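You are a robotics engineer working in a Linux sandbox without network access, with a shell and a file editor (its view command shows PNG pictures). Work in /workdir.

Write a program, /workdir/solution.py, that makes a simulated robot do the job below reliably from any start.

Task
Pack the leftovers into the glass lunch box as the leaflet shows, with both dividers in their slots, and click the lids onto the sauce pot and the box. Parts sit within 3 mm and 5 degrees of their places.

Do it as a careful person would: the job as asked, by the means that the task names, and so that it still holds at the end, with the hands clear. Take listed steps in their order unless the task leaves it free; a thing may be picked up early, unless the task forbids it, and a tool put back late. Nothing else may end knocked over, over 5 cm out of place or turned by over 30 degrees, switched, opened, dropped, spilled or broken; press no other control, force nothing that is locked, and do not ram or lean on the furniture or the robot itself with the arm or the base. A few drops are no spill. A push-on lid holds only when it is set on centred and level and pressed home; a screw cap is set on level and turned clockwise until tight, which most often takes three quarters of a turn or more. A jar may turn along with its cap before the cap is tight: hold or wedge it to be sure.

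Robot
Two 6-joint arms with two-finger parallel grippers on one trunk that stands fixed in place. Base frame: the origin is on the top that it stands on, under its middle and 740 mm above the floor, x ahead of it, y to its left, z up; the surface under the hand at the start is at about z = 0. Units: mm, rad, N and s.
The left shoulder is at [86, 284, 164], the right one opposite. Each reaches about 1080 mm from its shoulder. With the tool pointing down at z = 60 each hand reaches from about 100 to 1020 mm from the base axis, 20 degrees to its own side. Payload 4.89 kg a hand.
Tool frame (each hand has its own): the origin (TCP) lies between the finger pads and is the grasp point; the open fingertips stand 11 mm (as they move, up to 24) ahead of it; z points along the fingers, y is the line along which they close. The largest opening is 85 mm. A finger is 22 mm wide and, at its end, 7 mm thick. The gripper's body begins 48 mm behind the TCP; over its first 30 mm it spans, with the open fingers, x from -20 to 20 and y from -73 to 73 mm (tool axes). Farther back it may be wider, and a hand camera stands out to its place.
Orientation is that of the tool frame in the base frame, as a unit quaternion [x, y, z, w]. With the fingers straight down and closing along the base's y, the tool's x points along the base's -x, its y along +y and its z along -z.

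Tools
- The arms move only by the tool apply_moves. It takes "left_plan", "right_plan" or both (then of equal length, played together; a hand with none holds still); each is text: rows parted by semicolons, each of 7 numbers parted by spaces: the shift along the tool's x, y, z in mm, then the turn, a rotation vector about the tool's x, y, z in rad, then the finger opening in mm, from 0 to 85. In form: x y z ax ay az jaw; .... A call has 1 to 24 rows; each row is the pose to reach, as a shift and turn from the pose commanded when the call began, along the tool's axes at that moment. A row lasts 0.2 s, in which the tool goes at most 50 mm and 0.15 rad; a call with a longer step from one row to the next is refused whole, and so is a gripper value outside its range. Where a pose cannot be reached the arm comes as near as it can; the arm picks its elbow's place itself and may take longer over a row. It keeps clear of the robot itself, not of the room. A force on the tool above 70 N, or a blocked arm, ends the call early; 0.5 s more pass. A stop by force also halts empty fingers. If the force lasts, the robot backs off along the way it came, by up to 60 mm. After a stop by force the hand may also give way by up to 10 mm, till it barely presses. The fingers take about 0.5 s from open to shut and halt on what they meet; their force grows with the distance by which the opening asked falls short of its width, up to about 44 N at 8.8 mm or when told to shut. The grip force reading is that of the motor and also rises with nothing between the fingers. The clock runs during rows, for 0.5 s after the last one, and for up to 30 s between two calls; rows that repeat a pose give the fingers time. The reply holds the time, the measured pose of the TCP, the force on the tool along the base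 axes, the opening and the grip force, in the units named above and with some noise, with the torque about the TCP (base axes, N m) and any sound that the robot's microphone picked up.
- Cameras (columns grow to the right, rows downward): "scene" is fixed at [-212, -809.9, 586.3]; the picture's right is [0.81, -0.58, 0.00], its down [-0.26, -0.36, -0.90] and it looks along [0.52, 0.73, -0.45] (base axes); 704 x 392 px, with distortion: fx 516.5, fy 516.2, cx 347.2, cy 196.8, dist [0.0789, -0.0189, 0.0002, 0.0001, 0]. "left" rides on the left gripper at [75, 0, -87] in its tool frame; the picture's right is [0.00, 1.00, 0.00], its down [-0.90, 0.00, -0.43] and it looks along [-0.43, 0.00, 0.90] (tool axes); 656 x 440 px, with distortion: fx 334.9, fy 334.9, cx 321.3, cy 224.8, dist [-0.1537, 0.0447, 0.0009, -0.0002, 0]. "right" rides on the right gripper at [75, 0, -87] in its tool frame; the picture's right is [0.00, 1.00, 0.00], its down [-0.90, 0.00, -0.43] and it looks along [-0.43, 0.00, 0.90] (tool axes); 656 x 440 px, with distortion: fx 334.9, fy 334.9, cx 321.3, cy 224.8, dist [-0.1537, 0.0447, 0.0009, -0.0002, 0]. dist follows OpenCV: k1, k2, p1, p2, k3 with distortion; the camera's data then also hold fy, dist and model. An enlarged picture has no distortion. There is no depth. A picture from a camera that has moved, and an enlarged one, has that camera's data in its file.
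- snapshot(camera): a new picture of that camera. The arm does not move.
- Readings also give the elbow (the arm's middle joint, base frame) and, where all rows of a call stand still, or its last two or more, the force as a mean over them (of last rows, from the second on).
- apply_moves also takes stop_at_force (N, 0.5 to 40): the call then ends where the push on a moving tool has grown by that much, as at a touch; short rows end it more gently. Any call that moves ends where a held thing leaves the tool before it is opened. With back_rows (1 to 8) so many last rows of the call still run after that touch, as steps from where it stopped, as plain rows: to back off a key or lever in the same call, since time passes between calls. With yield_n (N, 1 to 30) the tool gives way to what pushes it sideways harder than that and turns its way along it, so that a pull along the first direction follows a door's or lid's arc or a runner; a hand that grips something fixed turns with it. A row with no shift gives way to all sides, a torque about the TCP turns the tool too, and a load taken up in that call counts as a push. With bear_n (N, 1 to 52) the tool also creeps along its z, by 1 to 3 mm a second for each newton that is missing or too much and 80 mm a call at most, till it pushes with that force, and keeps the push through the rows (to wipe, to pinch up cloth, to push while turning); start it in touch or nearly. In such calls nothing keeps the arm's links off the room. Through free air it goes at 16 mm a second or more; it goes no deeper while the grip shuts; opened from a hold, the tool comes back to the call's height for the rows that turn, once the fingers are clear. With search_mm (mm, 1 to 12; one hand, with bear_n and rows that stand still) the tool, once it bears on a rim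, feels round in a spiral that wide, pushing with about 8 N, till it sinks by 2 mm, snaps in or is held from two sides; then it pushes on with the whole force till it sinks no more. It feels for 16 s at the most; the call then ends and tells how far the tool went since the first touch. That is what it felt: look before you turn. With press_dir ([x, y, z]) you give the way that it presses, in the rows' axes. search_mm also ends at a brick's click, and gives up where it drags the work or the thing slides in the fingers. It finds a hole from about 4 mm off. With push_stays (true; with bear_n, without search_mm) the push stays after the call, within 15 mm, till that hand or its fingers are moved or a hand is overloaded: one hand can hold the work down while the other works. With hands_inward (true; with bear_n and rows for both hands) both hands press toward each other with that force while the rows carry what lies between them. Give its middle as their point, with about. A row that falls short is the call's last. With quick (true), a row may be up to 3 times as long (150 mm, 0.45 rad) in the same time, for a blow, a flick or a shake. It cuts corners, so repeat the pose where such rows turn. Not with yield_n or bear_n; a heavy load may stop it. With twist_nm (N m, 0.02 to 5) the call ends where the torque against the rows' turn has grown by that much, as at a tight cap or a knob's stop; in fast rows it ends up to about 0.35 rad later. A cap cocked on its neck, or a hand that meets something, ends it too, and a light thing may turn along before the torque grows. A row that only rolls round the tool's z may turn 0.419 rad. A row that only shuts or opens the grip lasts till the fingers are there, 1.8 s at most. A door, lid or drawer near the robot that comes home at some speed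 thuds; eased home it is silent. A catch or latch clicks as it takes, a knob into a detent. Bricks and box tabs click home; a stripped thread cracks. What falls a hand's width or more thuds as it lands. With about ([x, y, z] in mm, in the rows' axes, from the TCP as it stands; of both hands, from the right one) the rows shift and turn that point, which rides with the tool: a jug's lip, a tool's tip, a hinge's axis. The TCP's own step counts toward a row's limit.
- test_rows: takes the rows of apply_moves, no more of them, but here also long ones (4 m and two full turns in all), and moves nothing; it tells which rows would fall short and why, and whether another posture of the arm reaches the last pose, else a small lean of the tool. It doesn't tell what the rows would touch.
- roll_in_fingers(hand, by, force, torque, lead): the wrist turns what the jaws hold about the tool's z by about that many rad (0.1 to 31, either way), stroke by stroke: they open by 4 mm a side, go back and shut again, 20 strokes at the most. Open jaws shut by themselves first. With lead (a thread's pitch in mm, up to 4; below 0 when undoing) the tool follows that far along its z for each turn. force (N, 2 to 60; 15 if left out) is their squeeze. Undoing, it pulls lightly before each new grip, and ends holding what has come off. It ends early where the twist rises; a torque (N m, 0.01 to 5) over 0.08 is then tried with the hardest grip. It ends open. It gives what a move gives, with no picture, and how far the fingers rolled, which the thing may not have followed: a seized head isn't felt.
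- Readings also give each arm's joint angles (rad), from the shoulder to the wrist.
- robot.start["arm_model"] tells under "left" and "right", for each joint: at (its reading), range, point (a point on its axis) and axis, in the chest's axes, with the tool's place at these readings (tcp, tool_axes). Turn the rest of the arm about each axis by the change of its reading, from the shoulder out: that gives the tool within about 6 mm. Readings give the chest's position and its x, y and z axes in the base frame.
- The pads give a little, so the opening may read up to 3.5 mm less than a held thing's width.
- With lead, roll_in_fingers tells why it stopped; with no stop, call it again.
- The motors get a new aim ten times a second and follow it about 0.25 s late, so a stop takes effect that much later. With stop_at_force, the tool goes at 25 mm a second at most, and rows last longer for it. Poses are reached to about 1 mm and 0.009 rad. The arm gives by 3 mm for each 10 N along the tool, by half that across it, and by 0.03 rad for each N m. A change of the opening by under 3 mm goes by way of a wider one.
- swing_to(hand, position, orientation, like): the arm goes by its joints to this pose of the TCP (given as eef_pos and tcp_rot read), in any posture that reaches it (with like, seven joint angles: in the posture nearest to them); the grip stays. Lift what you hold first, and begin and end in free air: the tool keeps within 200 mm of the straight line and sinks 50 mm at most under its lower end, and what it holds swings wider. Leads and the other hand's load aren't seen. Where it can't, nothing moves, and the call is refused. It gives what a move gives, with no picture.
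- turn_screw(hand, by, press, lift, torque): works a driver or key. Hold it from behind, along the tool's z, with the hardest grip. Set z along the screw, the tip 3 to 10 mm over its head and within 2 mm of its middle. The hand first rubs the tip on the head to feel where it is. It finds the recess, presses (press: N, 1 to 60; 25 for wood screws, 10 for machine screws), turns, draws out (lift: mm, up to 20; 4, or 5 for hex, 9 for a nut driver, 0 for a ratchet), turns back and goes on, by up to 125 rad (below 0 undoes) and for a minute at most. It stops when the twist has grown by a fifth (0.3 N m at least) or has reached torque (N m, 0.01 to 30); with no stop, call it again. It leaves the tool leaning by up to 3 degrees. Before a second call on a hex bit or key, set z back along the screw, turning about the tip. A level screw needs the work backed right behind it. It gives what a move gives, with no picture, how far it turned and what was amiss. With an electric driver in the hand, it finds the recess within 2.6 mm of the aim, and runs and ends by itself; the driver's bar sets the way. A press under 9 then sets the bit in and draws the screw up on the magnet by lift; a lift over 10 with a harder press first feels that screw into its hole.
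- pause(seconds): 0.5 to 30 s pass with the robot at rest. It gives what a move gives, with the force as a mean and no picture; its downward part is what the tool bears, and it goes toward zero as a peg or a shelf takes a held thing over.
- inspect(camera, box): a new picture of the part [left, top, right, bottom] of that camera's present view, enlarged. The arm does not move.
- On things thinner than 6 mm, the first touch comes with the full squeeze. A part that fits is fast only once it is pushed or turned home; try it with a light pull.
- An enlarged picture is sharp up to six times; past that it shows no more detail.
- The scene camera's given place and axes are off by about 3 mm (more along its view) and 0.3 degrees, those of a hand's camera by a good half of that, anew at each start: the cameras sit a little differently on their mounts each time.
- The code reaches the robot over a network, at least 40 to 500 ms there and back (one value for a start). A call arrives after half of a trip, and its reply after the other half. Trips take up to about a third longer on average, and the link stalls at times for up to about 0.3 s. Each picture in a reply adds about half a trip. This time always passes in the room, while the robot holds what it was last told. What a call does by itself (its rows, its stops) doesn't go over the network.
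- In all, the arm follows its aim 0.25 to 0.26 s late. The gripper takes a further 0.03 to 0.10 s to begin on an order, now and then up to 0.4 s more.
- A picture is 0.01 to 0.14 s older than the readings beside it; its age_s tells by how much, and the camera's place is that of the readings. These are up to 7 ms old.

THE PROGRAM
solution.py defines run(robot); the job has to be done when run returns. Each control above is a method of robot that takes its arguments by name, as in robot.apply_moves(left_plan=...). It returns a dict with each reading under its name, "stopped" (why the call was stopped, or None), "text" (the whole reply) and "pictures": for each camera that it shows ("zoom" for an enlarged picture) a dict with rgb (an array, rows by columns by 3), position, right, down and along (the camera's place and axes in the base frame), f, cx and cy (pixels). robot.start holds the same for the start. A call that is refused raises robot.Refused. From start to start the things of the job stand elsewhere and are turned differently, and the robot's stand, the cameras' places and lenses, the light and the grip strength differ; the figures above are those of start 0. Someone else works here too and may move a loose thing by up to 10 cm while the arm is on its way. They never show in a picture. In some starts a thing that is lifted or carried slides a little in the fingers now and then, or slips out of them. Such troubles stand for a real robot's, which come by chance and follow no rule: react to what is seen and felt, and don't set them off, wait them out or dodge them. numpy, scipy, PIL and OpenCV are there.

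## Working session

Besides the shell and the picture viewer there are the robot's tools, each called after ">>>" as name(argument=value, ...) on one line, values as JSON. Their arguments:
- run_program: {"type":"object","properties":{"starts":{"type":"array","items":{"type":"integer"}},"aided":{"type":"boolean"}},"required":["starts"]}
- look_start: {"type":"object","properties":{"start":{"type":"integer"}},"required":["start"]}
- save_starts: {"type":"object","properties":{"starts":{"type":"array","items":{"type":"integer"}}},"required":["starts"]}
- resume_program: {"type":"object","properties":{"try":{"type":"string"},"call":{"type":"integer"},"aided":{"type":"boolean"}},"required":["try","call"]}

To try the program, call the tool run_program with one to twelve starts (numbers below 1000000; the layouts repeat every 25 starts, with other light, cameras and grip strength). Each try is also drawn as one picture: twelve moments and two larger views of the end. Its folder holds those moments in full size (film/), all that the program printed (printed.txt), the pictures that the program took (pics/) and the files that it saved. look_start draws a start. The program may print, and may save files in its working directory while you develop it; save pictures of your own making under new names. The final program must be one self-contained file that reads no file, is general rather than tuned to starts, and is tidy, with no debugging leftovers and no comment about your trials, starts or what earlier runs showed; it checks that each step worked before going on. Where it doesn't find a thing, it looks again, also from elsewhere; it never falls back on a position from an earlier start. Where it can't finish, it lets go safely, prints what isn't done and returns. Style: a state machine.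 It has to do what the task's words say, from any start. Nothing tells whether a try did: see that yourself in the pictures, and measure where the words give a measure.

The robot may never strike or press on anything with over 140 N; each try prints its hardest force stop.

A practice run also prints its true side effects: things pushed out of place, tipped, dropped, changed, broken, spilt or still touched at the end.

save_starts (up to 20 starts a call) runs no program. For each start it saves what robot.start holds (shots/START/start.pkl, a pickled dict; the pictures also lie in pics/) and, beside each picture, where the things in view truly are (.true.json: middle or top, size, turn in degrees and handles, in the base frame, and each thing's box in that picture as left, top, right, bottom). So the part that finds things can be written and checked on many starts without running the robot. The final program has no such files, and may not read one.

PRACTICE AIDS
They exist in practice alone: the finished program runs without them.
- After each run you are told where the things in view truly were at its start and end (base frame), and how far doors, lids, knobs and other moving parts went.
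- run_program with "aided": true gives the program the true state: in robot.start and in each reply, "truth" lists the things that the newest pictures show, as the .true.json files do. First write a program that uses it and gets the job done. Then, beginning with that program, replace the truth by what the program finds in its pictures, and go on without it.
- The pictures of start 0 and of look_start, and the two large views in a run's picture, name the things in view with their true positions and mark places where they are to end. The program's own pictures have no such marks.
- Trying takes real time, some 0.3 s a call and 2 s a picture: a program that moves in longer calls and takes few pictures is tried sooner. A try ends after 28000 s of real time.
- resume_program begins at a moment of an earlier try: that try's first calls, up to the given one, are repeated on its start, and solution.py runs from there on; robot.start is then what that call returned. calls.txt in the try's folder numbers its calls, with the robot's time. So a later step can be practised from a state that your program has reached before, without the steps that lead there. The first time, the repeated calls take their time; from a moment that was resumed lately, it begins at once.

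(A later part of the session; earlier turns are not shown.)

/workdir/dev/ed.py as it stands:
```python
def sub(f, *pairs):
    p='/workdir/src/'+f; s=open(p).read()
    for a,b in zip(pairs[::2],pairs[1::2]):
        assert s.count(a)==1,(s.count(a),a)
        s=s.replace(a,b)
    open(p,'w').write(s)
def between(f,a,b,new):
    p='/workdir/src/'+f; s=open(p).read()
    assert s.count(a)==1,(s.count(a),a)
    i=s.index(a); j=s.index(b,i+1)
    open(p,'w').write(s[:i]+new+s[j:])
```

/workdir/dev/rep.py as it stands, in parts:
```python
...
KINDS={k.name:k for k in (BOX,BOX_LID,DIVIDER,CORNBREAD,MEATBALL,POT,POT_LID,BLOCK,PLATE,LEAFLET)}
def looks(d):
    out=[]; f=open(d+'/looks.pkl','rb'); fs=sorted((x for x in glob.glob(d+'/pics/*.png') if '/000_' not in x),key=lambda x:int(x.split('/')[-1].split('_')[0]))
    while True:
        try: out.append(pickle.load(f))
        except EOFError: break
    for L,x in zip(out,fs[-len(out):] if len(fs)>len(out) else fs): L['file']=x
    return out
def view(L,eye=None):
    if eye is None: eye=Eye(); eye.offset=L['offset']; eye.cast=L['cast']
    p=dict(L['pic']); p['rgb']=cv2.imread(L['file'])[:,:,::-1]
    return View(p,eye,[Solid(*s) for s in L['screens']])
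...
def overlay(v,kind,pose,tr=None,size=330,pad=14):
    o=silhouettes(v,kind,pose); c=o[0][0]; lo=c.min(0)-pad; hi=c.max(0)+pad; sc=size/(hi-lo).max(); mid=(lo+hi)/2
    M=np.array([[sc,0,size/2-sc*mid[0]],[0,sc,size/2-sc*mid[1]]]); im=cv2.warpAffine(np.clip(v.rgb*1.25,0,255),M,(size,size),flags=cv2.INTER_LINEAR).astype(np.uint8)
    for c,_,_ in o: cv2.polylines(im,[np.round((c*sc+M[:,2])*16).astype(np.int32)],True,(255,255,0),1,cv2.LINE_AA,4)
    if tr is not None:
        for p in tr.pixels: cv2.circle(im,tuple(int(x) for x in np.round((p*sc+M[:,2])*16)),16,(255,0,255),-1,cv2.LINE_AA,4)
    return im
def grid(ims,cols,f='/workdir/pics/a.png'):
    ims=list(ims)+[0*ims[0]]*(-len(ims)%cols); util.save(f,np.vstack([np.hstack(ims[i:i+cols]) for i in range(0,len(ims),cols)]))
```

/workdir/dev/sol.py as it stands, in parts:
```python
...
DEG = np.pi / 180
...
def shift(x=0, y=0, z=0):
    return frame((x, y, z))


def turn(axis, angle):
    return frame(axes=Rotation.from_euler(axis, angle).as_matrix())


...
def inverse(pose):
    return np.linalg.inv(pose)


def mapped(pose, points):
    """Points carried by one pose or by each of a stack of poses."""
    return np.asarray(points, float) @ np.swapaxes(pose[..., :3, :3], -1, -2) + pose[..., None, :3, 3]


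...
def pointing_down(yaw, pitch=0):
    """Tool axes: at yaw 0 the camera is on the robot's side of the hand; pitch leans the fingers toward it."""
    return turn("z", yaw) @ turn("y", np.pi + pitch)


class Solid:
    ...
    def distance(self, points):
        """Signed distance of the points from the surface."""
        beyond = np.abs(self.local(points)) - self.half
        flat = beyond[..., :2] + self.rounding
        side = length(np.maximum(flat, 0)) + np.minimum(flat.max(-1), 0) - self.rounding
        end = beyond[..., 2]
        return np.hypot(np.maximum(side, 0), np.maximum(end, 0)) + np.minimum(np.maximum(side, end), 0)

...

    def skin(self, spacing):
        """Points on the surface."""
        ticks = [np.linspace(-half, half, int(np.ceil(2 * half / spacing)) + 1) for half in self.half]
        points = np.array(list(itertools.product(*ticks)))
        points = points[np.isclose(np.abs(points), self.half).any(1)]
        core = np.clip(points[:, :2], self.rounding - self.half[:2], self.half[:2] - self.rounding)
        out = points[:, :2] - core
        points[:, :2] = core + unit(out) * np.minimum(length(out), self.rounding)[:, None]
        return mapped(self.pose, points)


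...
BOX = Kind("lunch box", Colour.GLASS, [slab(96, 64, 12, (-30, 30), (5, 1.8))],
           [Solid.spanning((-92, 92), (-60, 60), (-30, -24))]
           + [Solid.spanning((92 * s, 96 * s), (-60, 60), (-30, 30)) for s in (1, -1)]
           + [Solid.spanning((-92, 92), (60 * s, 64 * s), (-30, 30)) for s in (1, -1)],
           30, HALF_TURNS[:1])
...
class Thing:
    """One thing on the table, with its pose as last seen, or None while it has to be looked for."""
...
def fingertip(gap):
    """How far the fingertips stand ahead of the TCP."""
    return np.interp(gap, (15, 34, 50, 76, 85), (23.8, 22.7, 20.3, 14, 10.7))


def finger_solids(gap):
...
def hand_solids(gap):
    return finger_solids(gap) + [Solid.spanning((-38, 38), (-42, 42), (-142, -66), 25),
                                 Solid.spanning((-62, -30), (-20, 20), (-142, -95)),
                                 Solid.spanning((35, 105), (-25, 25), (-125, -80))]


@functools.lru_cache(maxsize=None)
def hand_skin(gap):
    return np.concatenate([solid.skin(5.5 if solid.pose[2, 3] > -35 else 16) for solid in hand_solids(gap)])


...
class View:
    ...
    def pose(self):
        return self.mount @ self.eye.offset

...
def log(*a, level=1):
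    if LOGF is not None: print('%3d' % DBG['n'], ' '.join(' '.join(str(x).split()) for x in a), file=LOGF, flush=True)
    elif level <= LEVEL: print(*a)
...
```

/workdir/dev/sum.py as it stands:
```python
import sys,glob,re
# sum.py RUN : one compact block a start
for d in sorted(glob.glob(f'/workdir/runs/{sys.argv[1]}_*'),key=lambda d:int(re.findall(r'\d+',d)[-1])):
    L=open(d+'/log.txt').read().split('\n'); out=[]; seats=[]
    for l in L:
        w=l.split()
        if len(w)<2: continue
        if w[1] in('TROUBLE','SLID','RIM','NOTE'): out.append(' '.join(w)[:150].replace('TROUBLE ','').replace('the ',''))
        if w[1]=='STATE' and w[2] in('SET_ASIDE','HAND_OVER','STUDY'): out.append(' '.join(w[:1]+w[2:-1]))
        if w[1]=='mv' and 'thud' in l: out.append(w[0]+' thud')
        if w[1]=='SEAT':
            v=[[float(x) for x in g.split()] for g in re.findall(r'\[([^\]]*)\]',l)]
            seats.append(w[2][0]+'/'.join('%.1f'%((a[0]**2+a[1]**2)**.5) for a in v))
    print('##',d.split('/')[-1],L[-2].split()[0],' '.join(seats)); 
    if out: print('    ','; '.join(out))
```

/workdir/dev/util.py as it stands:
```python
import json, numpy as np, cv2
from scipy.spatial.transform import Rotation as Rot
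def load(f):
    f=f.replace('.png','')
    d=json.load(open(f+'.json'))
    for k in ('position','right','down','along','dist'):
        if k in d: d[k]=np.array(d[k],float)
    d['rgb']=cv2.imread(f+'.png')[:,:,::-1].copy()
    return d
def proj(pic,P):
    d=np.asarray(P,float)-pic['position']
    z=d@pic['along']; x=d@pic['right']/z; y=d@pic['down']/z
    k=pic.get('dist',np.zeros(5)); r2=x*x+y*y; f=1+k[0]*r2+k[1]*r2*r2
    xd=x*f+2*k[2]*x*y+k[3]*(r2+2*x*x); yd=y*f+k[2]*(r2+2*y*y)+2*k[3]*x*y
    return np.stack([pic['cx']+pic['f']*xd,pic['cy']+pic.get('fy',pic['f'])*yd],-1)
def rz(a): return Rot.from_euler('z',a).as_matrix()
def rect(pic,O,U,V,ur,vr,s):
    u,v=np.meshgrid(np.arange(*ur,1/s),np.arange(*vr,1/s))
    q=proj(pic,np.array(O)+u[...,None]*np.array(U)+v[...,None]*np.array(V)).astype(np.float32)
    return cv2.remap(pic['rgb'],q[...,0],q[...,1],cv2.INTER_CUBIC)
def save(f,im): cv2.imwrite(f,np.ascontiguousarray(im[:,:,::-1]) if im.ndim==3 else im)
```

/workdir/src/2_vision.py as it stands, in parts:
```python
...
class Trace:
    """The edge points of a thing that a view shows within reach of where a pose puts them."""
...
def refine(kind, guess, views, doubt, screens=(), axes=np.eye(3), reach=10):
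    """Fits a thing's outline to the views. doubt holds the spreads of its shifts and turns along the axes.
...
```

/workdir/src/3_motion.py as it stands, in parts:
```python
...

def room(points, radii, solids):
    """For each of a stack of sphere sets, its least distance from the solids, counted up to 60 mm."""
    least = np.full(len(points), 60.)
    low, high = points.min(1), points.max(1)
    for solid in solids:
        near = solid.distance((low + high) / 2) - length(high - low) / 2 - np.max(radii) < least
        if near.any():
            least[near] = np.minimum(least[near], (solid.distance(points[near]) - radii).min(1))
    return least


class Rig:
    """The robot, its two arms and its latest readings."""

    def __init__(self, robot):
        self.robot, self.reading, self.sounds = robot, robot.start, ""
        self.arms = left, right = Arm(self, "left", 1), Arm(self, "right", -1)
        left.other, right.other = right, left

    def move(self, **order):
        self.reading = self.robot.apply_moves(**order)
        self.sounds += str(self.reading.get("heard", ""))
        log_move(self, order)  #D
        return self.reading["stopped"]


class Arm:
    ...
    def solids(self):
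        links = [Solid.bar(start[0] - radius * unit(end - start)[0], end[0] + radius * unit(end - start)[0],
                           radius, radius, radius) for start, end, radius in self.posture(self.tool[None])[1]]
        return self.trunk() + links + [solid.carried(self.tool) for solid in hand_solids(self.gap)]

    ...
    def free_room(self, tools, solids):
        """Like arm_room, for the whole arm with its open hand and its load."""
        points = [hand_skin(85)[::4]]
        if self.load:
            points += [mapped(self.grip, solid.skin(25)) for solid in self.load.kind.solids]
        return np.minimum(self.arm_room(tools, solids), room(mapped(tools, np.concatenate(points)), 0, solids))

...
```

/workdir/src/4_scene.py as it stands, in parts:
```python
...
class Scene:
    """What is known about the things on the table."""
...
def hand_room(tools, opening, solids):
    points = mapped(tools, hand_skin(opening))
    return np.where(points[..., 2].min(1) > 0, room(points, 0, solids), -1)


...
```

```bash
cd /workdir; python3 dev/sum.py 015
```

```text
## 015_start0 216 d0.6/1.2 d1.6/0.7 m24.7/25.0 m2.0/2.0
     81 SLID [ 0.427 -0.032 3.955 0.004 -0.003 -0.006]; 83 RIM 0; 86 RIM 1.3; 111 SLID [ 0.426 -0.113 2.756 0. 0. -0. ]; 142 no hand can get at meatball; 174 box is not where it was; 179 box is not where it was; 184 box is not where it was; 189 box is not where it was; 194 box is not where it was; 199 box is not where it was; 204 box is not where it was; 209 box is not where it was
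## 015_start1 354 d1.4/1.0 d0.2/0.5 m22.2/22.2 m0.2/0.6 m21.2/20.8 m20.9/21.7
     82 SLID [-1.701 -0.592 2.629 -0.003 -0.048 -0.007]; 141 meatball is not where it was; 194 fingers met something beside meatball; 211 no hand can get at meatball; 227 no hand can get at meatball; 243 no hand can get at meatball; 259 no hand can get at meatball; 275 no hand can get at meatball; 334 fingers met something beside meatball; 352 no hand can get at meatball
## 015_start2 213 d0.3/0.1 d1.1/0.4 m21.6/22.8 m0.7/0.9
     133 SET_ASIDE meatball; 166 box is not where it was; 171 box is not where it was; 176 box is not where it was; 181 box is not where it was; 186 box is not where it was; 191 box is not where it was; 196 box is not where it was; 201 box is not where it was; 206 box is not where it was
## 015_start4 277 d1.2/0.6 d0.8/0.8 m20.0/20.1 m0.7/0.8 m22.0/23.3 m21.7/22.2 m23.1/23.3 m22.1/22.3 m20.5/21.2
     86 RIM 0
## 015_start5 347 d1.1/0.9 d0.4/0.9 m27.7/27.9 m1.1/1.2 m21.6/21.7 m21.0/20.8
     57 SLID [ 0.719 0.134 2.433 0. -0.043 -0.004]; 95 SLID [ 0.04 -0.048 -0.379 0.008 -0.036 0.004]; 118 SLID [-1.729 -0.48 2.779 0. 0. 0. ]; 158 SLID [-1.624 0.012 2.103 -0. 0. -0. ]; 188 SLID [-1.38 0.044 2.672 0. 0. 0. ]; 204 fingers met something beside meatball; 221 no hand can get at meatball; 237 no hand can get at meatball; 253 no hand can get at meatball; 269 no hand can get at meatball; 285 no hand can get at meatball; 312 fingers met something beside meatball; 329 no hand can get at meatball; 345 no hand can get at meatball
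## 015_start6 317 d0.2/0.2 d0.7/1.0 m18.4/18.4 m1.7/1.6 m24.6/24.9 m27.0/26.7
     80 SLID [ 1.111 -0.402 1.891 0.005 -0.036 0.002]; 151 SLID [-3.065 0.222 0.861 -0. 0. 0. ]; 179 SLID [-4.092 0.287 5.181 -0. -0. 0. ]; 198 fingers met something beside meatball; 234 SLID [ 1.319 -0.117 -1.987 -0. -0. 0. ]; 239 meatball met something on its way in; 248 meatball met something on its way in; 259 meatball met something on its way in; 269 meatball met something on its way in; 277 meatball met something on its way in; 288 meatball met something on its way in; 299 meatball met something on its way in; 310 meatball met something on its way in
## 015_start7 291 d1.1/1.4 d0.4/0.6 m24.7/23.8 m2.0/2.3 m21.1/21.4
     50 SLID [ 2.159 1.533 -0.689 -0.001 -0.004 0.002]; 53 RIM 0; 82 RIM 0; 84 RIM 1.3; 111 SLID [ 2.318 -0.237 -2.407 -0. -0. 0. ]; 156 SLID [-1.847 0.099 4.909 0. 0. -0. ]; 173 fingers met something beside meatball; 214 meatball met something on its way in; 223 meatball met something on its way in; 232 meatball met something on its way in; 241 meatball met something on its way in; 252 meatball met something on its way in; 263 meatball met something on its way in; 274 meatball met something on its way in; 285 meatball met something on its way in
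## 015_start8 247 d1.1/1.1 d0.3/0.5 m23.3/23.4 m2.1/2.4
     59 RIM 0; 89 RIM 0; 160 meatball met something on its way in; 171 meatball met something on its way in; 182 meatball met something on its way in; 190 meatball met something on its way in; 201 meatball met something on its way in; 212 meatball met something on its way in; 223 meatball met something on its way in; 231 meatball met something on its way in; 240 meatball met something on its way in
## 015_start9 225 d0.6/0.8 d0.6/0.9 m26.7/26.6 m2.2/0.9
     73 SLID [-0.098 -0.54 0.196 0.006 -0.037 -0.001]; 140 meatball met something on its way in; 151 meatball met something on its way in; 160 meatball met something on its way in; 171 meatball met something on its way in; 181 meatball met something on its way in; 189 meatball met something on its way in; 200 meatball met something on its way in; 211 meatball met something on its way in; 220 meatball met something on its way in
## 015_start10 1276 d0.6/0.6 d2.6/0.4 m28.3/28.0 m2.8/2.1 m21.1/4.3 m21.1/4.3 m21.1/4.3
     86 RIM 0; 90 RIM 1.3; 94 RIM -1.3; 97 RIM 2.6; 180 meatball is not seen in its place; 208 SET_ASIDE meatball; 227 SET_ASIDE meatball; 245 SET_ASIDE meatball; 266 SET_ASIDE meatball; 287 SET_ASIDE meatball; 305 SET_ASIDE meatball; 324 SET_ASIDE meatball; 343 SET_ASIDE meatball; 361 SET_ASIDE meatball; 381 SET_ASIDE meatball; 401 SET_ASIDE meatball; 420 SET_ASIDE meatball; 438 SET_ASIDE meatball; 456 SET_ASIDE meatball; 474 SET_ASIDE meatball; 490 SET_ASIDE meatball; 509 SET_ASIDE meatball; 527 SET_ASIDE meatball; 546 SET_ASIDE meatball; 565 SET_ASIDE meatball; 583 SET_ASIDE meatball; 601 SET_ASIDE meatball; 621 SET_ASIDE meatball; 640 SET_ASIDE meatball; 658 SET_ASIDE meatball; 676 SET_ASIDE meatball; 693 SET_ASIDE meatball; 711 SET_ASIDE meatball; 731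 SET_ASIDE meatball; 746 SET_ASIDE meatball; 765 SET_ASIDE meatball; 781 SET_ASIDE meatball; 799 SET_ASIDE meatball; 817 SET_ASIDE meatball; 836 SET_ASIDE meatball; 852 SET_ASIDE meatball; 870 SET_ASIDE meatball; 888 SET_ASIDE meatball; 905 SET_ASIDE meatball; 922 SET_ASIDE meatball; 938 SET_ASIDE meatball; 957 SET_ASIDE meatball; 976 SET_ASIDE meatball; 994 SET_ASIDE meatball; 1013 SET_ASIDE meatball; 1034 SET_ASIDE meatball; 1053 SET_ASIDE meatball; 1072 SET_ASIDE meatball; 1093 SET_ASIDE meatball; 1114 SET_ASIDE meatball; 1129 SET_ASIDE meatball; 1145 SET_ASIDE meatball; 1159 SET_ASIDE meatball; 1178 SET_ASIDE meatball; 1197 SET_ASIDE meatball; 1216 SET_ASIDE meatball; 1236 SET_ASIDE meatball; 1252 SET_ASIDE meatball
## 015_start11 314 d1.5/1.5 d0.4/1.1 m26.8/26.6 m1.7/2.2 m21.1/21.4 m23.1/23.4 m23.3/22.4 m21.3/20.4 m23.1/22.4
     56 RIM 0; 131 SLID [ 1.636 0.013 -2.762 0. 0. -0. ]; 171 fingers met something beside meatball; 270 fingers met something beside meatball
## 015_start13 331 d0.9/0.8 d0.6/0.8 d0.8/0.7 m24.3/23.8 m1.4/1.9 m23.4/23.8 m20.6/21.4
     81 SLID [ 2.087 -0.805 0.649 0.009 -0.018 0.005]; 83 RIM 0; 88 RIM 1.3; 181 SLID [-1.911 -0.286 1.944 -0. 0. -0. ]; 200 fingers met something beside meatball; 217 no hand can get at meatball; 233 no hand can get at meatball; 249 no hand can get at meatball; 265 no hand can get at meatball; 281 no hand can get at meatball; 297 no hand can get at meatball; 313 no hand can get at meatball; 329 no hand can get at meatball
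```

```bash
cd /workdir; cat > dev/lg.sh <<'E'
#!/bin/bash
# lg.sh RUN START from to [width]
grep -v -E " cand | plate | wall |fit survey| test " /workdir/runs/$1_start$2*/log.txt -h --include=log.txt | awk -v a=$3 -v b=$4 '$1>=a && $1<=b' | sed -E 's/stopped in row ([0-9]+) \((left|right) hand\): the force on the tool changed.*/TOUCH \1/; s/stop_at_force/saf/; s/truetilt/tt/; s/, / /g' | cut -c1-${5:-130}
E
sed -i 's#_start\$2\*/#_start$2/#' dev/lg.sh; chmod +x dev/lg.sh; bash dev/lg.sh 015 8 152 161; bash dev/lg.sh 015 9 133 140;  bash dev/lg.sh 015 0 171 175; bash dev/lg.sh 015 2 164 166; bash dev/lg.sh 015 0 70 90
```

```text
152 mv l 260.9 14 [245.9 213.6 173.5] F [0.6 0.5 -0.7] g 32.4 21.0
153 mv l 264.3 14 [201.7 5.1 104.1] F [-0.4 0.3 0.0] g 32.4 20.9
154 fit track lunch box [267.4 -10.8 30. ] tilt 0.0 q 1.0 ERR [-0.6 -0.8 0. ] y0.0 tt 0
155 fit held meatball [206.5 4.9 89.2] tilt 0.3 q 0.97 ERR [-0.5 -0.1 -0.8] tt 1
155 fit prior meatball [205.8 5. 89.1] tilt 0.3 q 0.97 ERR [-1.2 0. -0.9] tt 1
155 landing [ 0. -22. 0.] 180 39.3
156 mv l 266.3 2 [201.4 8.5 95.1] F [-0.1 0.0 0.0] g 32.4 20.7
157 mv l 267.4 2 [200.4 6.6 96.3] F [0.7 -0.2 -1.5] g 32.4 21.2
158 mv l 268.4 2 [201.5 6.2 95.9] F [-0.5 1.0 0.7] g 32.4 20.6
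159 mv l 269.4 2 [200.4 6.9 96.2] F [0.2 -1.2 0.2] g 32.4 20.9
159 STATE SET_IN meatball 269.4
160 mv l 272.8 12 [200.3 7.0 42.1] F [0.5 -0.6 1.9] g 32.4 20.7 saf=4 TOUCH 12
160 TROUBLE the meatball met something on its way in
160 STATE RECOVER meatball 272.8
161 mv l 275.2 9 [201.4 5.6 131.5] F [-1.1 -0.6 -0.6] g 32.4 20.7
133 mv l 265.6 4 [557.3 422.9 103.8] F [0.5 0.4 -0.4] g 33.2 23.6
133 STATE CARRY meatball 265.6
134 mv l 270.3 18 [341.5 -46.1 102.9] F [-0.2 0.4 0.4] g 33.2 22.9
135 fit track lunch box [402.5 -85.4 30. ] tilt 0.0 q 0.83 ERR [ 0.5 -0.4 0. ] y-0.2 tt 0
136 fit held meatball [345. -46.9 88.6] tilt 0.4 q 0.99 ERR [-1. 0.1 0.6] tt 3
136 fit prior meatball [345.8 -47. 87.6] tilt 0.4 q 0.99 ERR [-0.2 0. -0.4] tt 3
136 landing [ 0. -14. 0.] 0 40.0
137 mv l 273.0 2 [342.6 -47.6 96.7] F [1.4 0.6 0.3] g 33.2 22.7
138 mv l 274.2 2 [342.6 -47.6 96.7] F [-0.3 -0.1 -0.7] g 33.2 22.7
139 mv l 275.5 2 [342.5 -47.6 96.4] F [-0.2 0.0 -0.9] g 33.2 23.3
139 STATE SET_IN meatball 275.5
140 mv l 278.9 12 [342.3 -48.3 44.4] F [-0.1 0.0 0.5] g 33.2 22.9 saf=4 TOUCH 12
140 TROUBLE the meatball met something on its way in
140 STATE RECOVER meatball 278.9
171 mv r 276.5 5 [482.1 366.5 57.6] F [0.2 0.1 -0.1] g 33.5 25.9
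172 mv r 277.9 4 [482.6 367.0 97.7] F [0.4 0.0 0.0] g 33.5 26.1
172 STATE CARRY meatball 277.9
173 mv r 281.3 13 [422.3 -4.3 101.5] F [0.3 -0.3 -0.4] g 33.5 26.4
174 fit track lunch box [368.7 -19.4 30. ] tilt 0.0 q None ERR [ 0.7 -0.4 0. ] y0.1 tt 0
174 TROUBLE the box is not where it was
174 STATE RECOVER meatball 281.3
175 mv r 282.8 4 [422.3 -4.2 129.4] F [0.5 -0.5 -1.3] g 33.5 26.0
164 mv l 272.0 4 [180.6 332.7 101.6] F [-0.5 -0.1 0.0] g 33.7 20.8
164 STATE CARRY meatball 272.0
165 mv l 276.3 17 [384.0 -105.5 101.9] F [-0.3 0.1 0.5] g 32.6 18.3
166 fit track lunch box [ 364.3 -161.6 30. ] tilt 0.0 q None ERR [ 0.3 -0.6 0. ] y-0.3 tt 0
166 TROUBLE the box is not where it was
166 STATE RECOVER meatball 276.3
 70 fit track divider [281.9 188.3 30.5] tilt 0.0 q 0.99 ERR [-0.1 -0.7 -0.5] y0.0 tt 0
 71 mv l 124.9 2 [281.7 188.5 96.3] F [0.0 0.7 0.6] g 20.1 0.0
 72 mv l 125.9 2 [282.3 187.9 95.8] F [-0.5 0.2 0.8] g 20.1 0.1
 73 mv l 126.9 2 [281.4 188.7 95.4] F [0.0 0.3 0.5] g 20.1 0.1
 74 mv l 127.9 2 [281.4 188.7 96.5] F [0.2 -0.6 0.1] g 20.1 0.0
 75 mv l 130.1 8 [282.6 188.3 58.2] F [-0.5 -0.3 -0.4] g 20.1 0.0 saf=4
 76 mv l 131.4 3 [282.6 188.3 58.2] F [0.5 0.7 -0.2] g 3.8 39.7
 77 mv l 133.0 5 [283.0 188.3 83.0] F [0.3 -0.6 -0.6] g 3.8 40.0
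 78 mv l 134.4 4 [282.3 187.6 124.1] F [-0.1 -0.2 -0.3] g 3.8 39.6
 78 STATE CARRY divider 134.4
 79 mv l 137.5 12 [344.2 -40.3 123.9] F [0.0 -0.1 0.5] g 3.8 40.1
 80 fit track lunch box [368.5 -19.6 30. ] tilt 0.0 q 0.99 ERR [ 0.5 -0.6 0. ] y0.1 tt 0
 81 fit held divider [343.3 -39.5 92.2] tilt 0.5 q 0.92 ERR [-0.7 0.5 -0.8] y0.1 tt 0
 81 fit prior divider [343.6 -39.8 96.2] tilt 0.3 q 0.92 ERR [-0.4 0.2 3.2] y-0.2 tt 0
 81 SLID [ 0.427 -0.032 3.955 0.004 -0.003 -0.006]
 81 landing [0. 0. 0.] 0 0.0
 82 mv l 139.1 2 [346.9 -41.7 121.9] F [0.7 -0.8 -0.4] g 3.8 39.6
 82 STATE SET_IN divider 139.1
 83 mv l 140.7 6 [348.1 -41.8 114.1] F [-0.4 0.2 1.3] g 3.8 39.8 saf=4 TOUCH 5
 83 RIM 0
 84 mv l 141.7 2 [347.5 -43.3 121.4] F [0.0 -0.9 0.3] g 3.8 39.6
 85 mv l 142.7 2 [347.8 -42.8 121.7] F [0.6 -0.5 -0.6] g 3.8 39.8
 86 mv l 144.5 6 [347.7 -41.8 114.2] F [-0.7 0.6 0.7] g 3.8 40.1 saf=4 TOUCH 6
 86 RIM 1.3
 87 mv l 145.5 2 [346.5 -40.9 121.5] F [-0.2 -0.9 -1.0] g 3.8 40.0
 88 mv l 146.5 2 [346.5 -40.9 121.5] F [1.0 0.0 -0.3] g 3.8 39.9
 89 mv l 147.5 2 [345.2 -41.3 121.4] F [-0.4 0.4 -1.5] g 3.8 40.1
 90 mv l 148.5 2 [346.6 -40.8 122.4] F [-0.8 -0.1 0.1] g 3.8 40.1
```

```bash
cd /workdir; for s in 0 1 2 4 5 6 7 8 9 10 11 13; do grep -E "fit (held|prior) divider" runs/015_start$s/log.txt | sed -E 's/fit (held|prior) divider \[[^]]*\]//; s/truetilt/tt/' | paste - - | sed "s/^/s$s /" | tr -s ' \t' ' '; done
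```

```text
s0 55 tilt 0.1 q 0.93 ERR [ 0.7 -0.8 -0.3] y-0.2 tt 0 55 tilt 0.2 q 0.93 ERR [ 0.8 -0.4 0.1] y-0.6 tt 0
s0 81 tilt 0.5 q 0.92 ERR [-0.7 0.5 -0.8] y0.1 tt 0 81 tilt 0.3 q 0.92 ERR [-0.4 0.2 3.2] y-0.2 tt 0
s1 54 tilt 0.6 q 0.92 ERR [-0. -0.1 -1.5] y0.6 tt 0 54 tilt 0.2 q 0.92 ERR [ 0.5 -0.3 -0.2] y0.6 tt 0
s1 82 tilt 2.6 q 0.88 ERR [-0.4 -0.5 -2.4] y-0.3 tt 0 82 tilt 0.2 q 0.88 ERR [-0.2 1.3 0.2] y-0.7 tt 0
s2 50 tilt 0.0 q 0.93 ERR [ 1.6 -1.2 0.4] y0.1 tt 0 50 tilt 0.3 q 0.93 ERR [ 2. -0.5 0.3] y0.1 tt 0
s2 74 tilt 0.2 q 0.96 ERR [ 1.1 -1. 0.1] y-0.4 tt 0 74 tilt 0.1 q 0.96 ERR [-0.4 -0.6 -0.1] y-0.6 tt 0
s4 53 tilt 1.0 q 0.94 ERR [-1.4 -0.8 -0.3] y0.2 tt 0 53 tilt 0.3 q 0.94 ERR [-0.1 -0.4 0. ] y-0.1 tt 0
s4 81 tilt 1.0 q 0.92 ERR [-0.9 -1.3 0. ] y-0.3 tt 0 81 tilt 0.3 q 0.92 ERR [-0. 0.6 -0.1] y-0.5 tt 0
s5 57 tilt 2.5 q 0.89 ERR [-0.2 -0. -3. ] y-0.2 tt 0 57 tilt 0.1 q 0.89 ERR [-0.2 -0.8 -0.6] y-0.5 tt 0
s5 95 tilt 2.3 q 0.95 ERR [ 0.6 -0.4 0.2] y-0.6 tt 0 95 tilt 0.5 q 0.95 ERR [ 0.7 -0.6 -0.2] y-0.3 tt 0
s6 53 tilt 0.7 q 0.91 ERR [-0.1 -0.7 -0.9] y-0.1 tt 0 53 tilt 0.2 q 0.91 ERR [-0.2 0. -0.3] y-0.1 tt 0
s6 80 tilt 2.1 q 0.97 ERR [ 0.7 -0.3 -1.9] y-0.2 tt 0 80 tilt 0.1 q 0.97 ERR [0.6 0.9 0. ] y-0.1 tt 0
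s7 50 tilt 0.6 q 0.92 ERR [1.8 1.4 0.8] y0.4 tt 1 50 tilt 0.4 q 0.92 ERR [ 0.4 -0.8 0.1] y0.5 tt 1
s7 77 tilt 0.3 q 0.9 ERR [1.6 0.6 0.2] y-0.2 tt 0 77 tilt 0.4 q 0.9 ERR [ 0.5 -0.9 0.6] y-0.4 tt 0
s8 54 tilt 0.5 q 0.97 ERR [ 0.3 -0.9 -0.5] y0.0 tt 0 54 tilt 0.4 q 0.97 ERR [ 0.2 -0.1 0. ] y0.1 tt 0
s8 86 tilt 0.1 q 0.95 ERR [ 0.2 -0. -0.2] y0.0 tt 0 86 tilt 0.3 q 0.95 ERR [0.6 1. 0. ] y-0.2 tt 0
s9 49 tilt 0.9 q 0.85 ERR [ 0.1 -0.3 1.1] y-0.3 tt 1 49 tilt 0.3 q 0.85 ERR [ 0.1 -0.7 -0.1] y-0.2 tt 1
s9 73 tilt 2.1 q 0.97 ERR [-0.7 0.2 -0.5] y-0.6 tt 0 73 tilt 0.2 q 0.97 ERR [-0.1 0.2 -0.3] y-0.7 tt 0
s10 56 tilt 0.1 q 0.97 ERR [-0. -1. 0.1] y0.5 tt 0 56 tilt 0.4 q 0.97 ERR [ 0.4 -0.2 0.4] y0.6 tt 0
s10 84 tilt 0.3 q 0.88 ERR [-0.3 -0.6 -0.3] y0.4 tt 0 84 tilt 0.3 q 0.88 ERR [-2.4 -1.4 -0.3] y0.8 tt 0
s11 53 tilt 0.0 q 0.95 ERR [-0.8 0.1 0.1] y-0.1 tt 0 53 tilt 0.4 q 0.95 ERR [1.5 0.1 0. ] y-0.2 tt 0
s11 107 tilt 0.8 q 0.93 ERR [-0.7 0.7 0.2] y0.2 tt 0 107 tilt 0.1 q 0.93 ERR [ 0.5 0.1 -0. ] y0.3 tt 0
s13 50 tilt 0.3 q 0.87 ERR [-0. 0.3 -0.8] y0.4 tt 0 50 tilt 0.2 q 0.87 ERR [-0. 0.8 -0.4] y0.4 tt 0
s13 81 tilt 1.3 q 0.85 ERR [-1.2 1.7 -0.7] y-0.4 tt 1 81 tilt 0.3 q 0.85 ERR [ 0.2 0. -0.1] y-0.1 tt 1
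```

```bash
cd /workdir; for s in 7 8 9 10; do echo s$s; grep "fit track lunch box" runs/015_start$s/log.txt | sed -E 's/ +fit track lunch box//; s/ 30\. *\].*q/] q/; s/ERR.*//' | head -24| tr -s ' \n' ' '; echo; done; bash dev/lg.sh 015 8 162 173; bash dev/lg.sh 015 10 163 181
```

```text
s7
 49 [206.4 14.5] q 1.0 64 [206. 14.7] q 1.0 76 [206.4 14.5] q 0.99 93 [207. 14.9] q 1.0 110 [207.2 14.4] q 1.0 125 [207. 14.2] q 1.0 140 [206.8 14.1] q 1.0 155 [207. 14.5] q 0.99 168 [206.9 14.4] q 0.99 208 [206.7 14.4] q 0.99 219 [206.7 14.3] q 1.0 228 [206.3 14.3] q 1.0 237 [206.6 14.1] q 1.0 246 [206.8 14.4] q 1.0 257 [206.5 14.2] q 1.0 268 [206.8 14.2] q 1.0 279 [206.7 14.3] q 0.99 
s8
 53 [267.7 -10.6] q 1.0 70 [267.4 -10.3] q 1.0 85 [267.5 -10.6] q 1.0 100 [267.7 -10.5] q 1.0 113 [268. -10.9] q 1.0 123 [267.5 -10.9] q 1.0 137 [267.6 -10.7] q 1.0 154 [267.4 -10.8] q 1.0 165 [267.3 -10.8] q 0.99 176 [267.8 -10.6] q 0.99 187 [267.7 -10.5] q 1.0 195 [267.5 -10.5] q 0.99 206 [267.5 -10.6] q 0.97 217 [267.5 -10.5] q 1.0 228 [267.5 -10.5] q 0.99 236 [267.8 -10.4] q 0.96 
s9
 48 [402.3 -85.9] q 0.98 57 [402.2 -85.7] q 0.99 72 [401.6 -85.2] q 0.99 84 [401.9 -84.8] q 1.0 100 [402.4 -84.9] q 0.99 111 [402.1 -85.] q 0.91 123 [402.1 -84.9] q 0.9 135 [402.5 -85.4] q 0.83 145 [402.4 -85.4] q 0.79 156 [402.6 -85.7] q 0.77 165 [402.6 -85.4] q 0.88 176 [402.8 -85.5] q 0.82 186 [402.4 -85.4] q 0.82 194 [402.4 -85.3] q 0.81 205 [402.5 -85.6] q 0.77 216 [402.5 -85.5] q 0.81 
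s10
 55 [205.3 -11.9] q 0.99 65 [205.5 -12.8] q 1.0 83 [205.1 -13.1] q 0.97 108 [204.3 -13.9] q 0.99 128 [205.5 -13.7] q 1.0 141 [205.4 -13.9] q 1.0 156 [205.5 -13.7] q 0.98 176 [208.5 -11.8] q 0.4 178 [206.8 -12.7] q 0.29 180 [205.1 -13.6] q 0.37 
163 STATE CARRY meatball 275.2
164 mv l 277.2 2 [200.7 6.2 102.8] F [0.0 -0.4 -1.0] g 32.4 20.9
165 fit track lunch box [267.3 -10.8 30. ] tilt 0.0 q 0.99 ERR [-0.7 -0.8 0. ] y-0.0 tt 0
166 fit held meatball [205.6 5.8 87.9] tilt 0.3 q 0.97 ERR [-0.4 -0.2 -0.1] tt 1
166 fit prior meatball [204.9 6. 87.8] tilt 0.3 q 0.97 ERR [-1.1 0. -0.2] tt 1
166 landing [ 0. -22. 0.] 180 39.3
167 mv l 279.1 2 [200.7 8.1 95.7] F [0.2 -0.6 0.5] g 32.4 21.1
168 mv l 280.2 2 [201.7 7.2 95.6] F [-0.1 -0.3 0.6] g 32.4 21.0
169 mv l 281.2 2 [200.3 7.0 96.0] F [-0.1 0.5 -0.3] g 32.4 20.9
170 mv l 282.3 2 [201.1 7.2 95.8] F [-0.2 0.4 -0.5] g 32.4 21.5
170 STATE SET_IN meatball 282.3
171 mv l 285.7 12 [201.9 5.8 41.1] F [0.8 -1.1 -0.4] g 32.4 20.9 saf=4 TOUCH 12
171 TROUBLE the meatball met something on its way in
171 STATE RECOVER meatball 285.7
172 mv l 288.1 9 [200.9 6.8 130.0] F [-0.4 -0.7 -1.1] g 32.4 20.9
163 mv r 302.7 2 [145.3 3.7 80.0] F [0.4 0.3 -0.1] g 49.1 0.1
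164 mv r 305.3 9 [136.8 13.3 37.4] F [0.4 0.1 0.0] g 49.1 0.0 saf=4
165 mv r 306.5 2 [138.1 14.0 37.5] F [0.8 0.5 -0.6] g 49.1 0.0
166 mv r 312.7 3 [137.8 13.6 37.8] F [-1.1 -2.5 2.3] g 34.6 20.2
166 STATE SET_IN meatball 312.7
167 mv r 314.3 6 [140.8 15.0 37.5] F [0.9 0.8 -2.1] g 34.5 19.3 saf=4 TOUCH 3
168 mv r 315.6 3 [159.1 22.9 52.5] F [-0.4 -1.2 -5.4] g 34.5 19.5
169 mv r 316.9 2 [158.7 26.4 51.6] F [0.5 0.2 -5.1] g 34.5 19.9
170 mv r 318.1 2 [158.7 26.5 51.7] F [0.2 -1.0 -4.0] g 34.5 19.7
171 mv r 319.2 2 [158.6 26.4 51.3] F [0.2 -0.4 -4.2] g 34.5 19.3
172 mv r 320.6 3 [157.8 25.5 49.0] F [-0.5 0.3 -4.2] g 34.5 19.4 saf=3
172 touch at [-1. 0. 0.2]
173 mv r 322.4 3 [157.7 25.5 48.9] F [-0.1 -0.5 0.1] g 37.9 0.1
174 mv r 324.6 7 [158.8 24.6 101.5] F [0.4 0.4 0.0] g 37.9 0.0
174 STATE CHECK meatball 324.6
175 mv r 326.0 3 [176.0 0.2 146.6] F [0.0 -0.1 0.0] g 85.0 0.1
176 fit track lunch box [208.5 -11.8 30. ] tilt 0.0 q 0.4 ERR [-20.5 -15.8 0. ] y0.7 tt 0
176 SEAT meatball seen [-0.6 21.1 0. ] TRUE [-1.2 -4.1 0. ] yaw -72.0 tilt 0
177 mv r 329.4 10 [192.3 29.9 146.7] F [-0.4 -0.1 -0.4] g 85.0 0.1
178 fit track lunch box [206.8 -12.7 30. ] tilt 0.0 q 0.29 ERR [-22.2 -16.7 0. ] y0.3 tt 0
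178 SEAT meatball seen [-0.6 21.1 0. ] TRUE [-1.2 -4.1 0. ] yaw -72.0 tilt 0
179 mv r 333.2 12 [162.2 63.2 148.5] F [-0.5 -0.6 0.2] g 85.0 0.1
180 fit track lunch box [205.1 -13.6 30. ] tilt 0.0 q 0.37 ERR [-23.9 -17.6 0. ] y0.7 tt 0
180 SEAT meatball seen [-0.6 21.1 0. ] TRUE [-1.2 -4.1 0. ] yaw -72.0 tilt 0
180 TROUBLE the meatball is not seen in its place
180 STATE RECOVER meatball 333.2
180 STATE SURVEY meatball 333.2
181 mv r 337.3 14 [339.1 -297.0 428.6] F [0.1 -0.3 0.1] g 85.0 0.0
```

```bash
cd /workdir/dev; python3 - <<'E'
from ed import *
sub('1_geometry.py','''    def skin(self, spacing):
        """Points on the surface."""
''','''    def skin(self, spacing, edges_only=False):
        """Points on the surface."""
''','''points[np.isclose(np.abs(points), self.half).any(1)]''','''points[np.isclose(np.abs(points), self.half).sum(1) > edges_only]''',
'''def hand_skin(gap):
    return np.concatenate([solid.skin(5.5 if solid.pose[2, 3] > -35 else 16) for solid in hand_solids(gap)])
''','''def hand_skin(gap, fine=False):
    """Points on the hand; if fine, they lie so close along the fingers' edges that no wall fits between them."""
    edges = [solid.skin(2, edges_only=True) for solid in finger_solids(gap) if fine]
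    return np.concatenate([solid.skin(16) for solid in hand_solids(gap)] + edges)
''')
between('3_motion.py','def room(','class Rig','''def room(points, radii, solids, ample=60.):
    """For each of a stack of sphere sets, its least distance from the solids, counted up to what is ample."""
    least, radii = np.full(len(points), ample), np.broadcast_to(radii, points.shape[:2])
    margin = ample + radii.max()
    low, high = points.min((0, 1)), points.max((0, 1))
    for solid in solids:
        middle, reach = solid.pose[:3, 3], np.abs(solid.pose[:3, :3]) @ solid.half + margin
        if np.all(middle + reach > low) and np.all(middle - reach < high):
            near = np.logical_and.reduce([np.abs(points[..., k] - middle[k]) < reach[k] for k in range(3)])
            np.minimum.at(least, np.nonzero(near)[0], solid.distance(points[near]) - radii[near])
    return least


''')
sub('3_motion.py','hand_skin(85)[::4]','hand_skin(85)')
sub('4_scene.py','''    points = mapped(tools, hand_skin(opening))
    return np.where(points[..., 2].min(1) > 0, room(points, 0, solids), -1)''','''    points = mapped(tools, hand_skin(opening, fine=True))
    return np.where(points[..., 2].min(1) > 0, room(points, 0, solids, 12.), -9)''')
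E
python3 build.py dev dev/sol.py; cat > u3.py <<'E'
from rep import *
sc=Scene(); sc.box.pose=shift(z=30)
for p in sc.dividers+sc.meatballs[:1]: p.pose=sc.box.pose@p.place
print(len(hand_skin(36,True)),len(hand_skin(85)))
def table(y,depth,leans,spins,solids,axis='x'):
    hold=pointing_down(0)@shift(z=depth-fingertip(33))
    for lean in leans:
        row=[]
        for spin in spins:
            tools=np.stack([shift(-62.5,y,22+d)@turn(axis,lean*DEG)@turn('z',spin*DEG)@hold for d in range(40)])
            r=np.minimum.accumulate(hand_room(tools,37.5,solids)[::-1])[::-1]
            row.append('%2d/%2d'%(np.argmax(np.r_[r,9]>0.5),np.argmax(np.r_[r,9]>2)))
        print('y',y,'lean %3d'%lean,*row)
t=time.time(); print('spins',list(range(-80,91,10)))
table(25,6,(0,8,15,22),range(-80,91,10),sc.solids())
table(28,6,(15,22,30),range(-80,91,10),sc.solids())
p=sc.meatballs[1]; p.pose=sc.box.pose@p.place
print(list(range(0,66,5))); table(0,5,(-8,-4,0,4,8),range(0,66,5),sc.solids(),'y'); print(time.time()-t)
E
python3 u3.py
```

```text
1948 540
spins [-80, -70, -60, -50, -40, -30, -20, -10, 0, 10, 20, 30, 40, 50, 60, 70, 80, 90]
y 25 lean   0 38/39 38/40 38/40  4/39  4/ 6  4/ 6  4/ 6  4/ 6  4/ 6  4/ 6  4/ 6  4/ 6  4/ 6  4/39 38/40 38/40 38/39 38/39
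y 25 lean   8 40/40 40/40 40/40  9/40  9/10  7/ 9  8/ 9  0/ 1  0/ 1  0/ 1  3/ 4  2/ 4  4/ 5  4/37 37/40 37/40 38/40 39/40
y 25 lean  15 40/40 40/40 40/40 14/40 13/15 13/15 13/15  0/ 0  0/ 0  0/ 0  9/10  8/10  8/10  9/38 36/40 37/40 38/40 40/40
y 25 lean  22 40/40 40/40 40/40 20/40 19/21 19/21 20/21  1/ 3  1/ 2  1/ 3 15/16 14/16 14/16 15/40 37/40 37/40 39/40 40/40
y 28 lean  15 40/40 40/40 40/40 14/40 13/15 13/15 13/31  0/31  0/30  0/31  9/31  8/10  8/10  9/38 36/40 37/40 38/40 40/40
y 28 lean  22 40/40 40/40 40/40 20/40 19/21 19/21 20/21  1/ 3  1/ 2  1/ 3 15/16 14/16 14/16 15/40 37/40 37/40 39/40 40/40
y 28 lean  30 40/40 40/40 40/40 27/40 26/28 26/28 27/29 10/12  9/11 10/12 22/24 21/23 21/23 22/40 39/40 39/40 39/40 40/40
[0, 5, 10, 15, 20, 25, 30, 35, 40, 45, 50, 55, 60, 65]
y 0 lean  -8 16/23 16/23 22/24 22/23 22/23 22/23 22/24 22/24 17/27 29/39 39/40 40/40 40/40 40/40
y 0 lean  -4 15/23 15/23 22/23 22/23 22/23 22/23 22/23 22/23 14/16 15/37 37/40 39/40 39/40 39/40
y 0 lean   0 15/23 15/23 21/23 21/23 21/23 21/23 21/23 13/23 13/15 13/15  3/38 37/38 37/40 37/40
y 0 lean   4 15/23 15/23 22/23 22/23 22/23 22/23 22/23 22/23 14/16 14/32 32/36 35/40 35/40 35/40
y 0 lean   8 16/23 16/23 22/24 22/23 22/23 22/23 22/24 22/24 15/23 24/34 34/37 36/40 36/40 36/40
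3.3066718578338623
```

```bash
cd /workdir/dev; cat >> rep.py <<'E'

def things_of(L):
    th=[]
    for name,pose in L['things']:
        t=Thing(KINDS[name]); t.pose=pose; th.append(t)
    return th
E
cat > u4.py <<'E'
from rep import *
ims=[]
for s,n in ((5,56),(1,81),(7,49),(5,117),(7,110),(11,130)):
    Ls={L['n']:L for L in looks(f'/workdir/runs/015_start{s}')}; A,B=Ls[n],Ls[n+1]
    th=things_of(A); box=th[3]; part=[t for t in th[4:] if t.pose is not None and t.pose[2,3]>72][0]; sol=lambda w:[s for t in th if t is not w for s in t.solids()]
    a,b=view(A),view(B)
    seen,q=refine(BOX,box.pose,[b],(5,5,0,0,0,0),sol(box)); b.mount=box.pose@inverse(seen)@b.mount
    print((seen-box.pose)[:2,3].round(1),q)
    for v in (a,b): ims.append(overlay(v,part.kind,part.pose,Trace(v,part.kind,part.pose,3,sol(part)),380))
grid(ims,4)
E
python3 u4.py
```

```text
[1.2 1.2] 0.9664429530201343
[ 0.7 -0.7] 0.9733333333333334
[-1.3 -3.8] 1.0
[1.4 1.3] 0.972972972972973
[-1.   2.1] 0.9929577464788732
[-0.5  0.2] 0.9929577464788732
```

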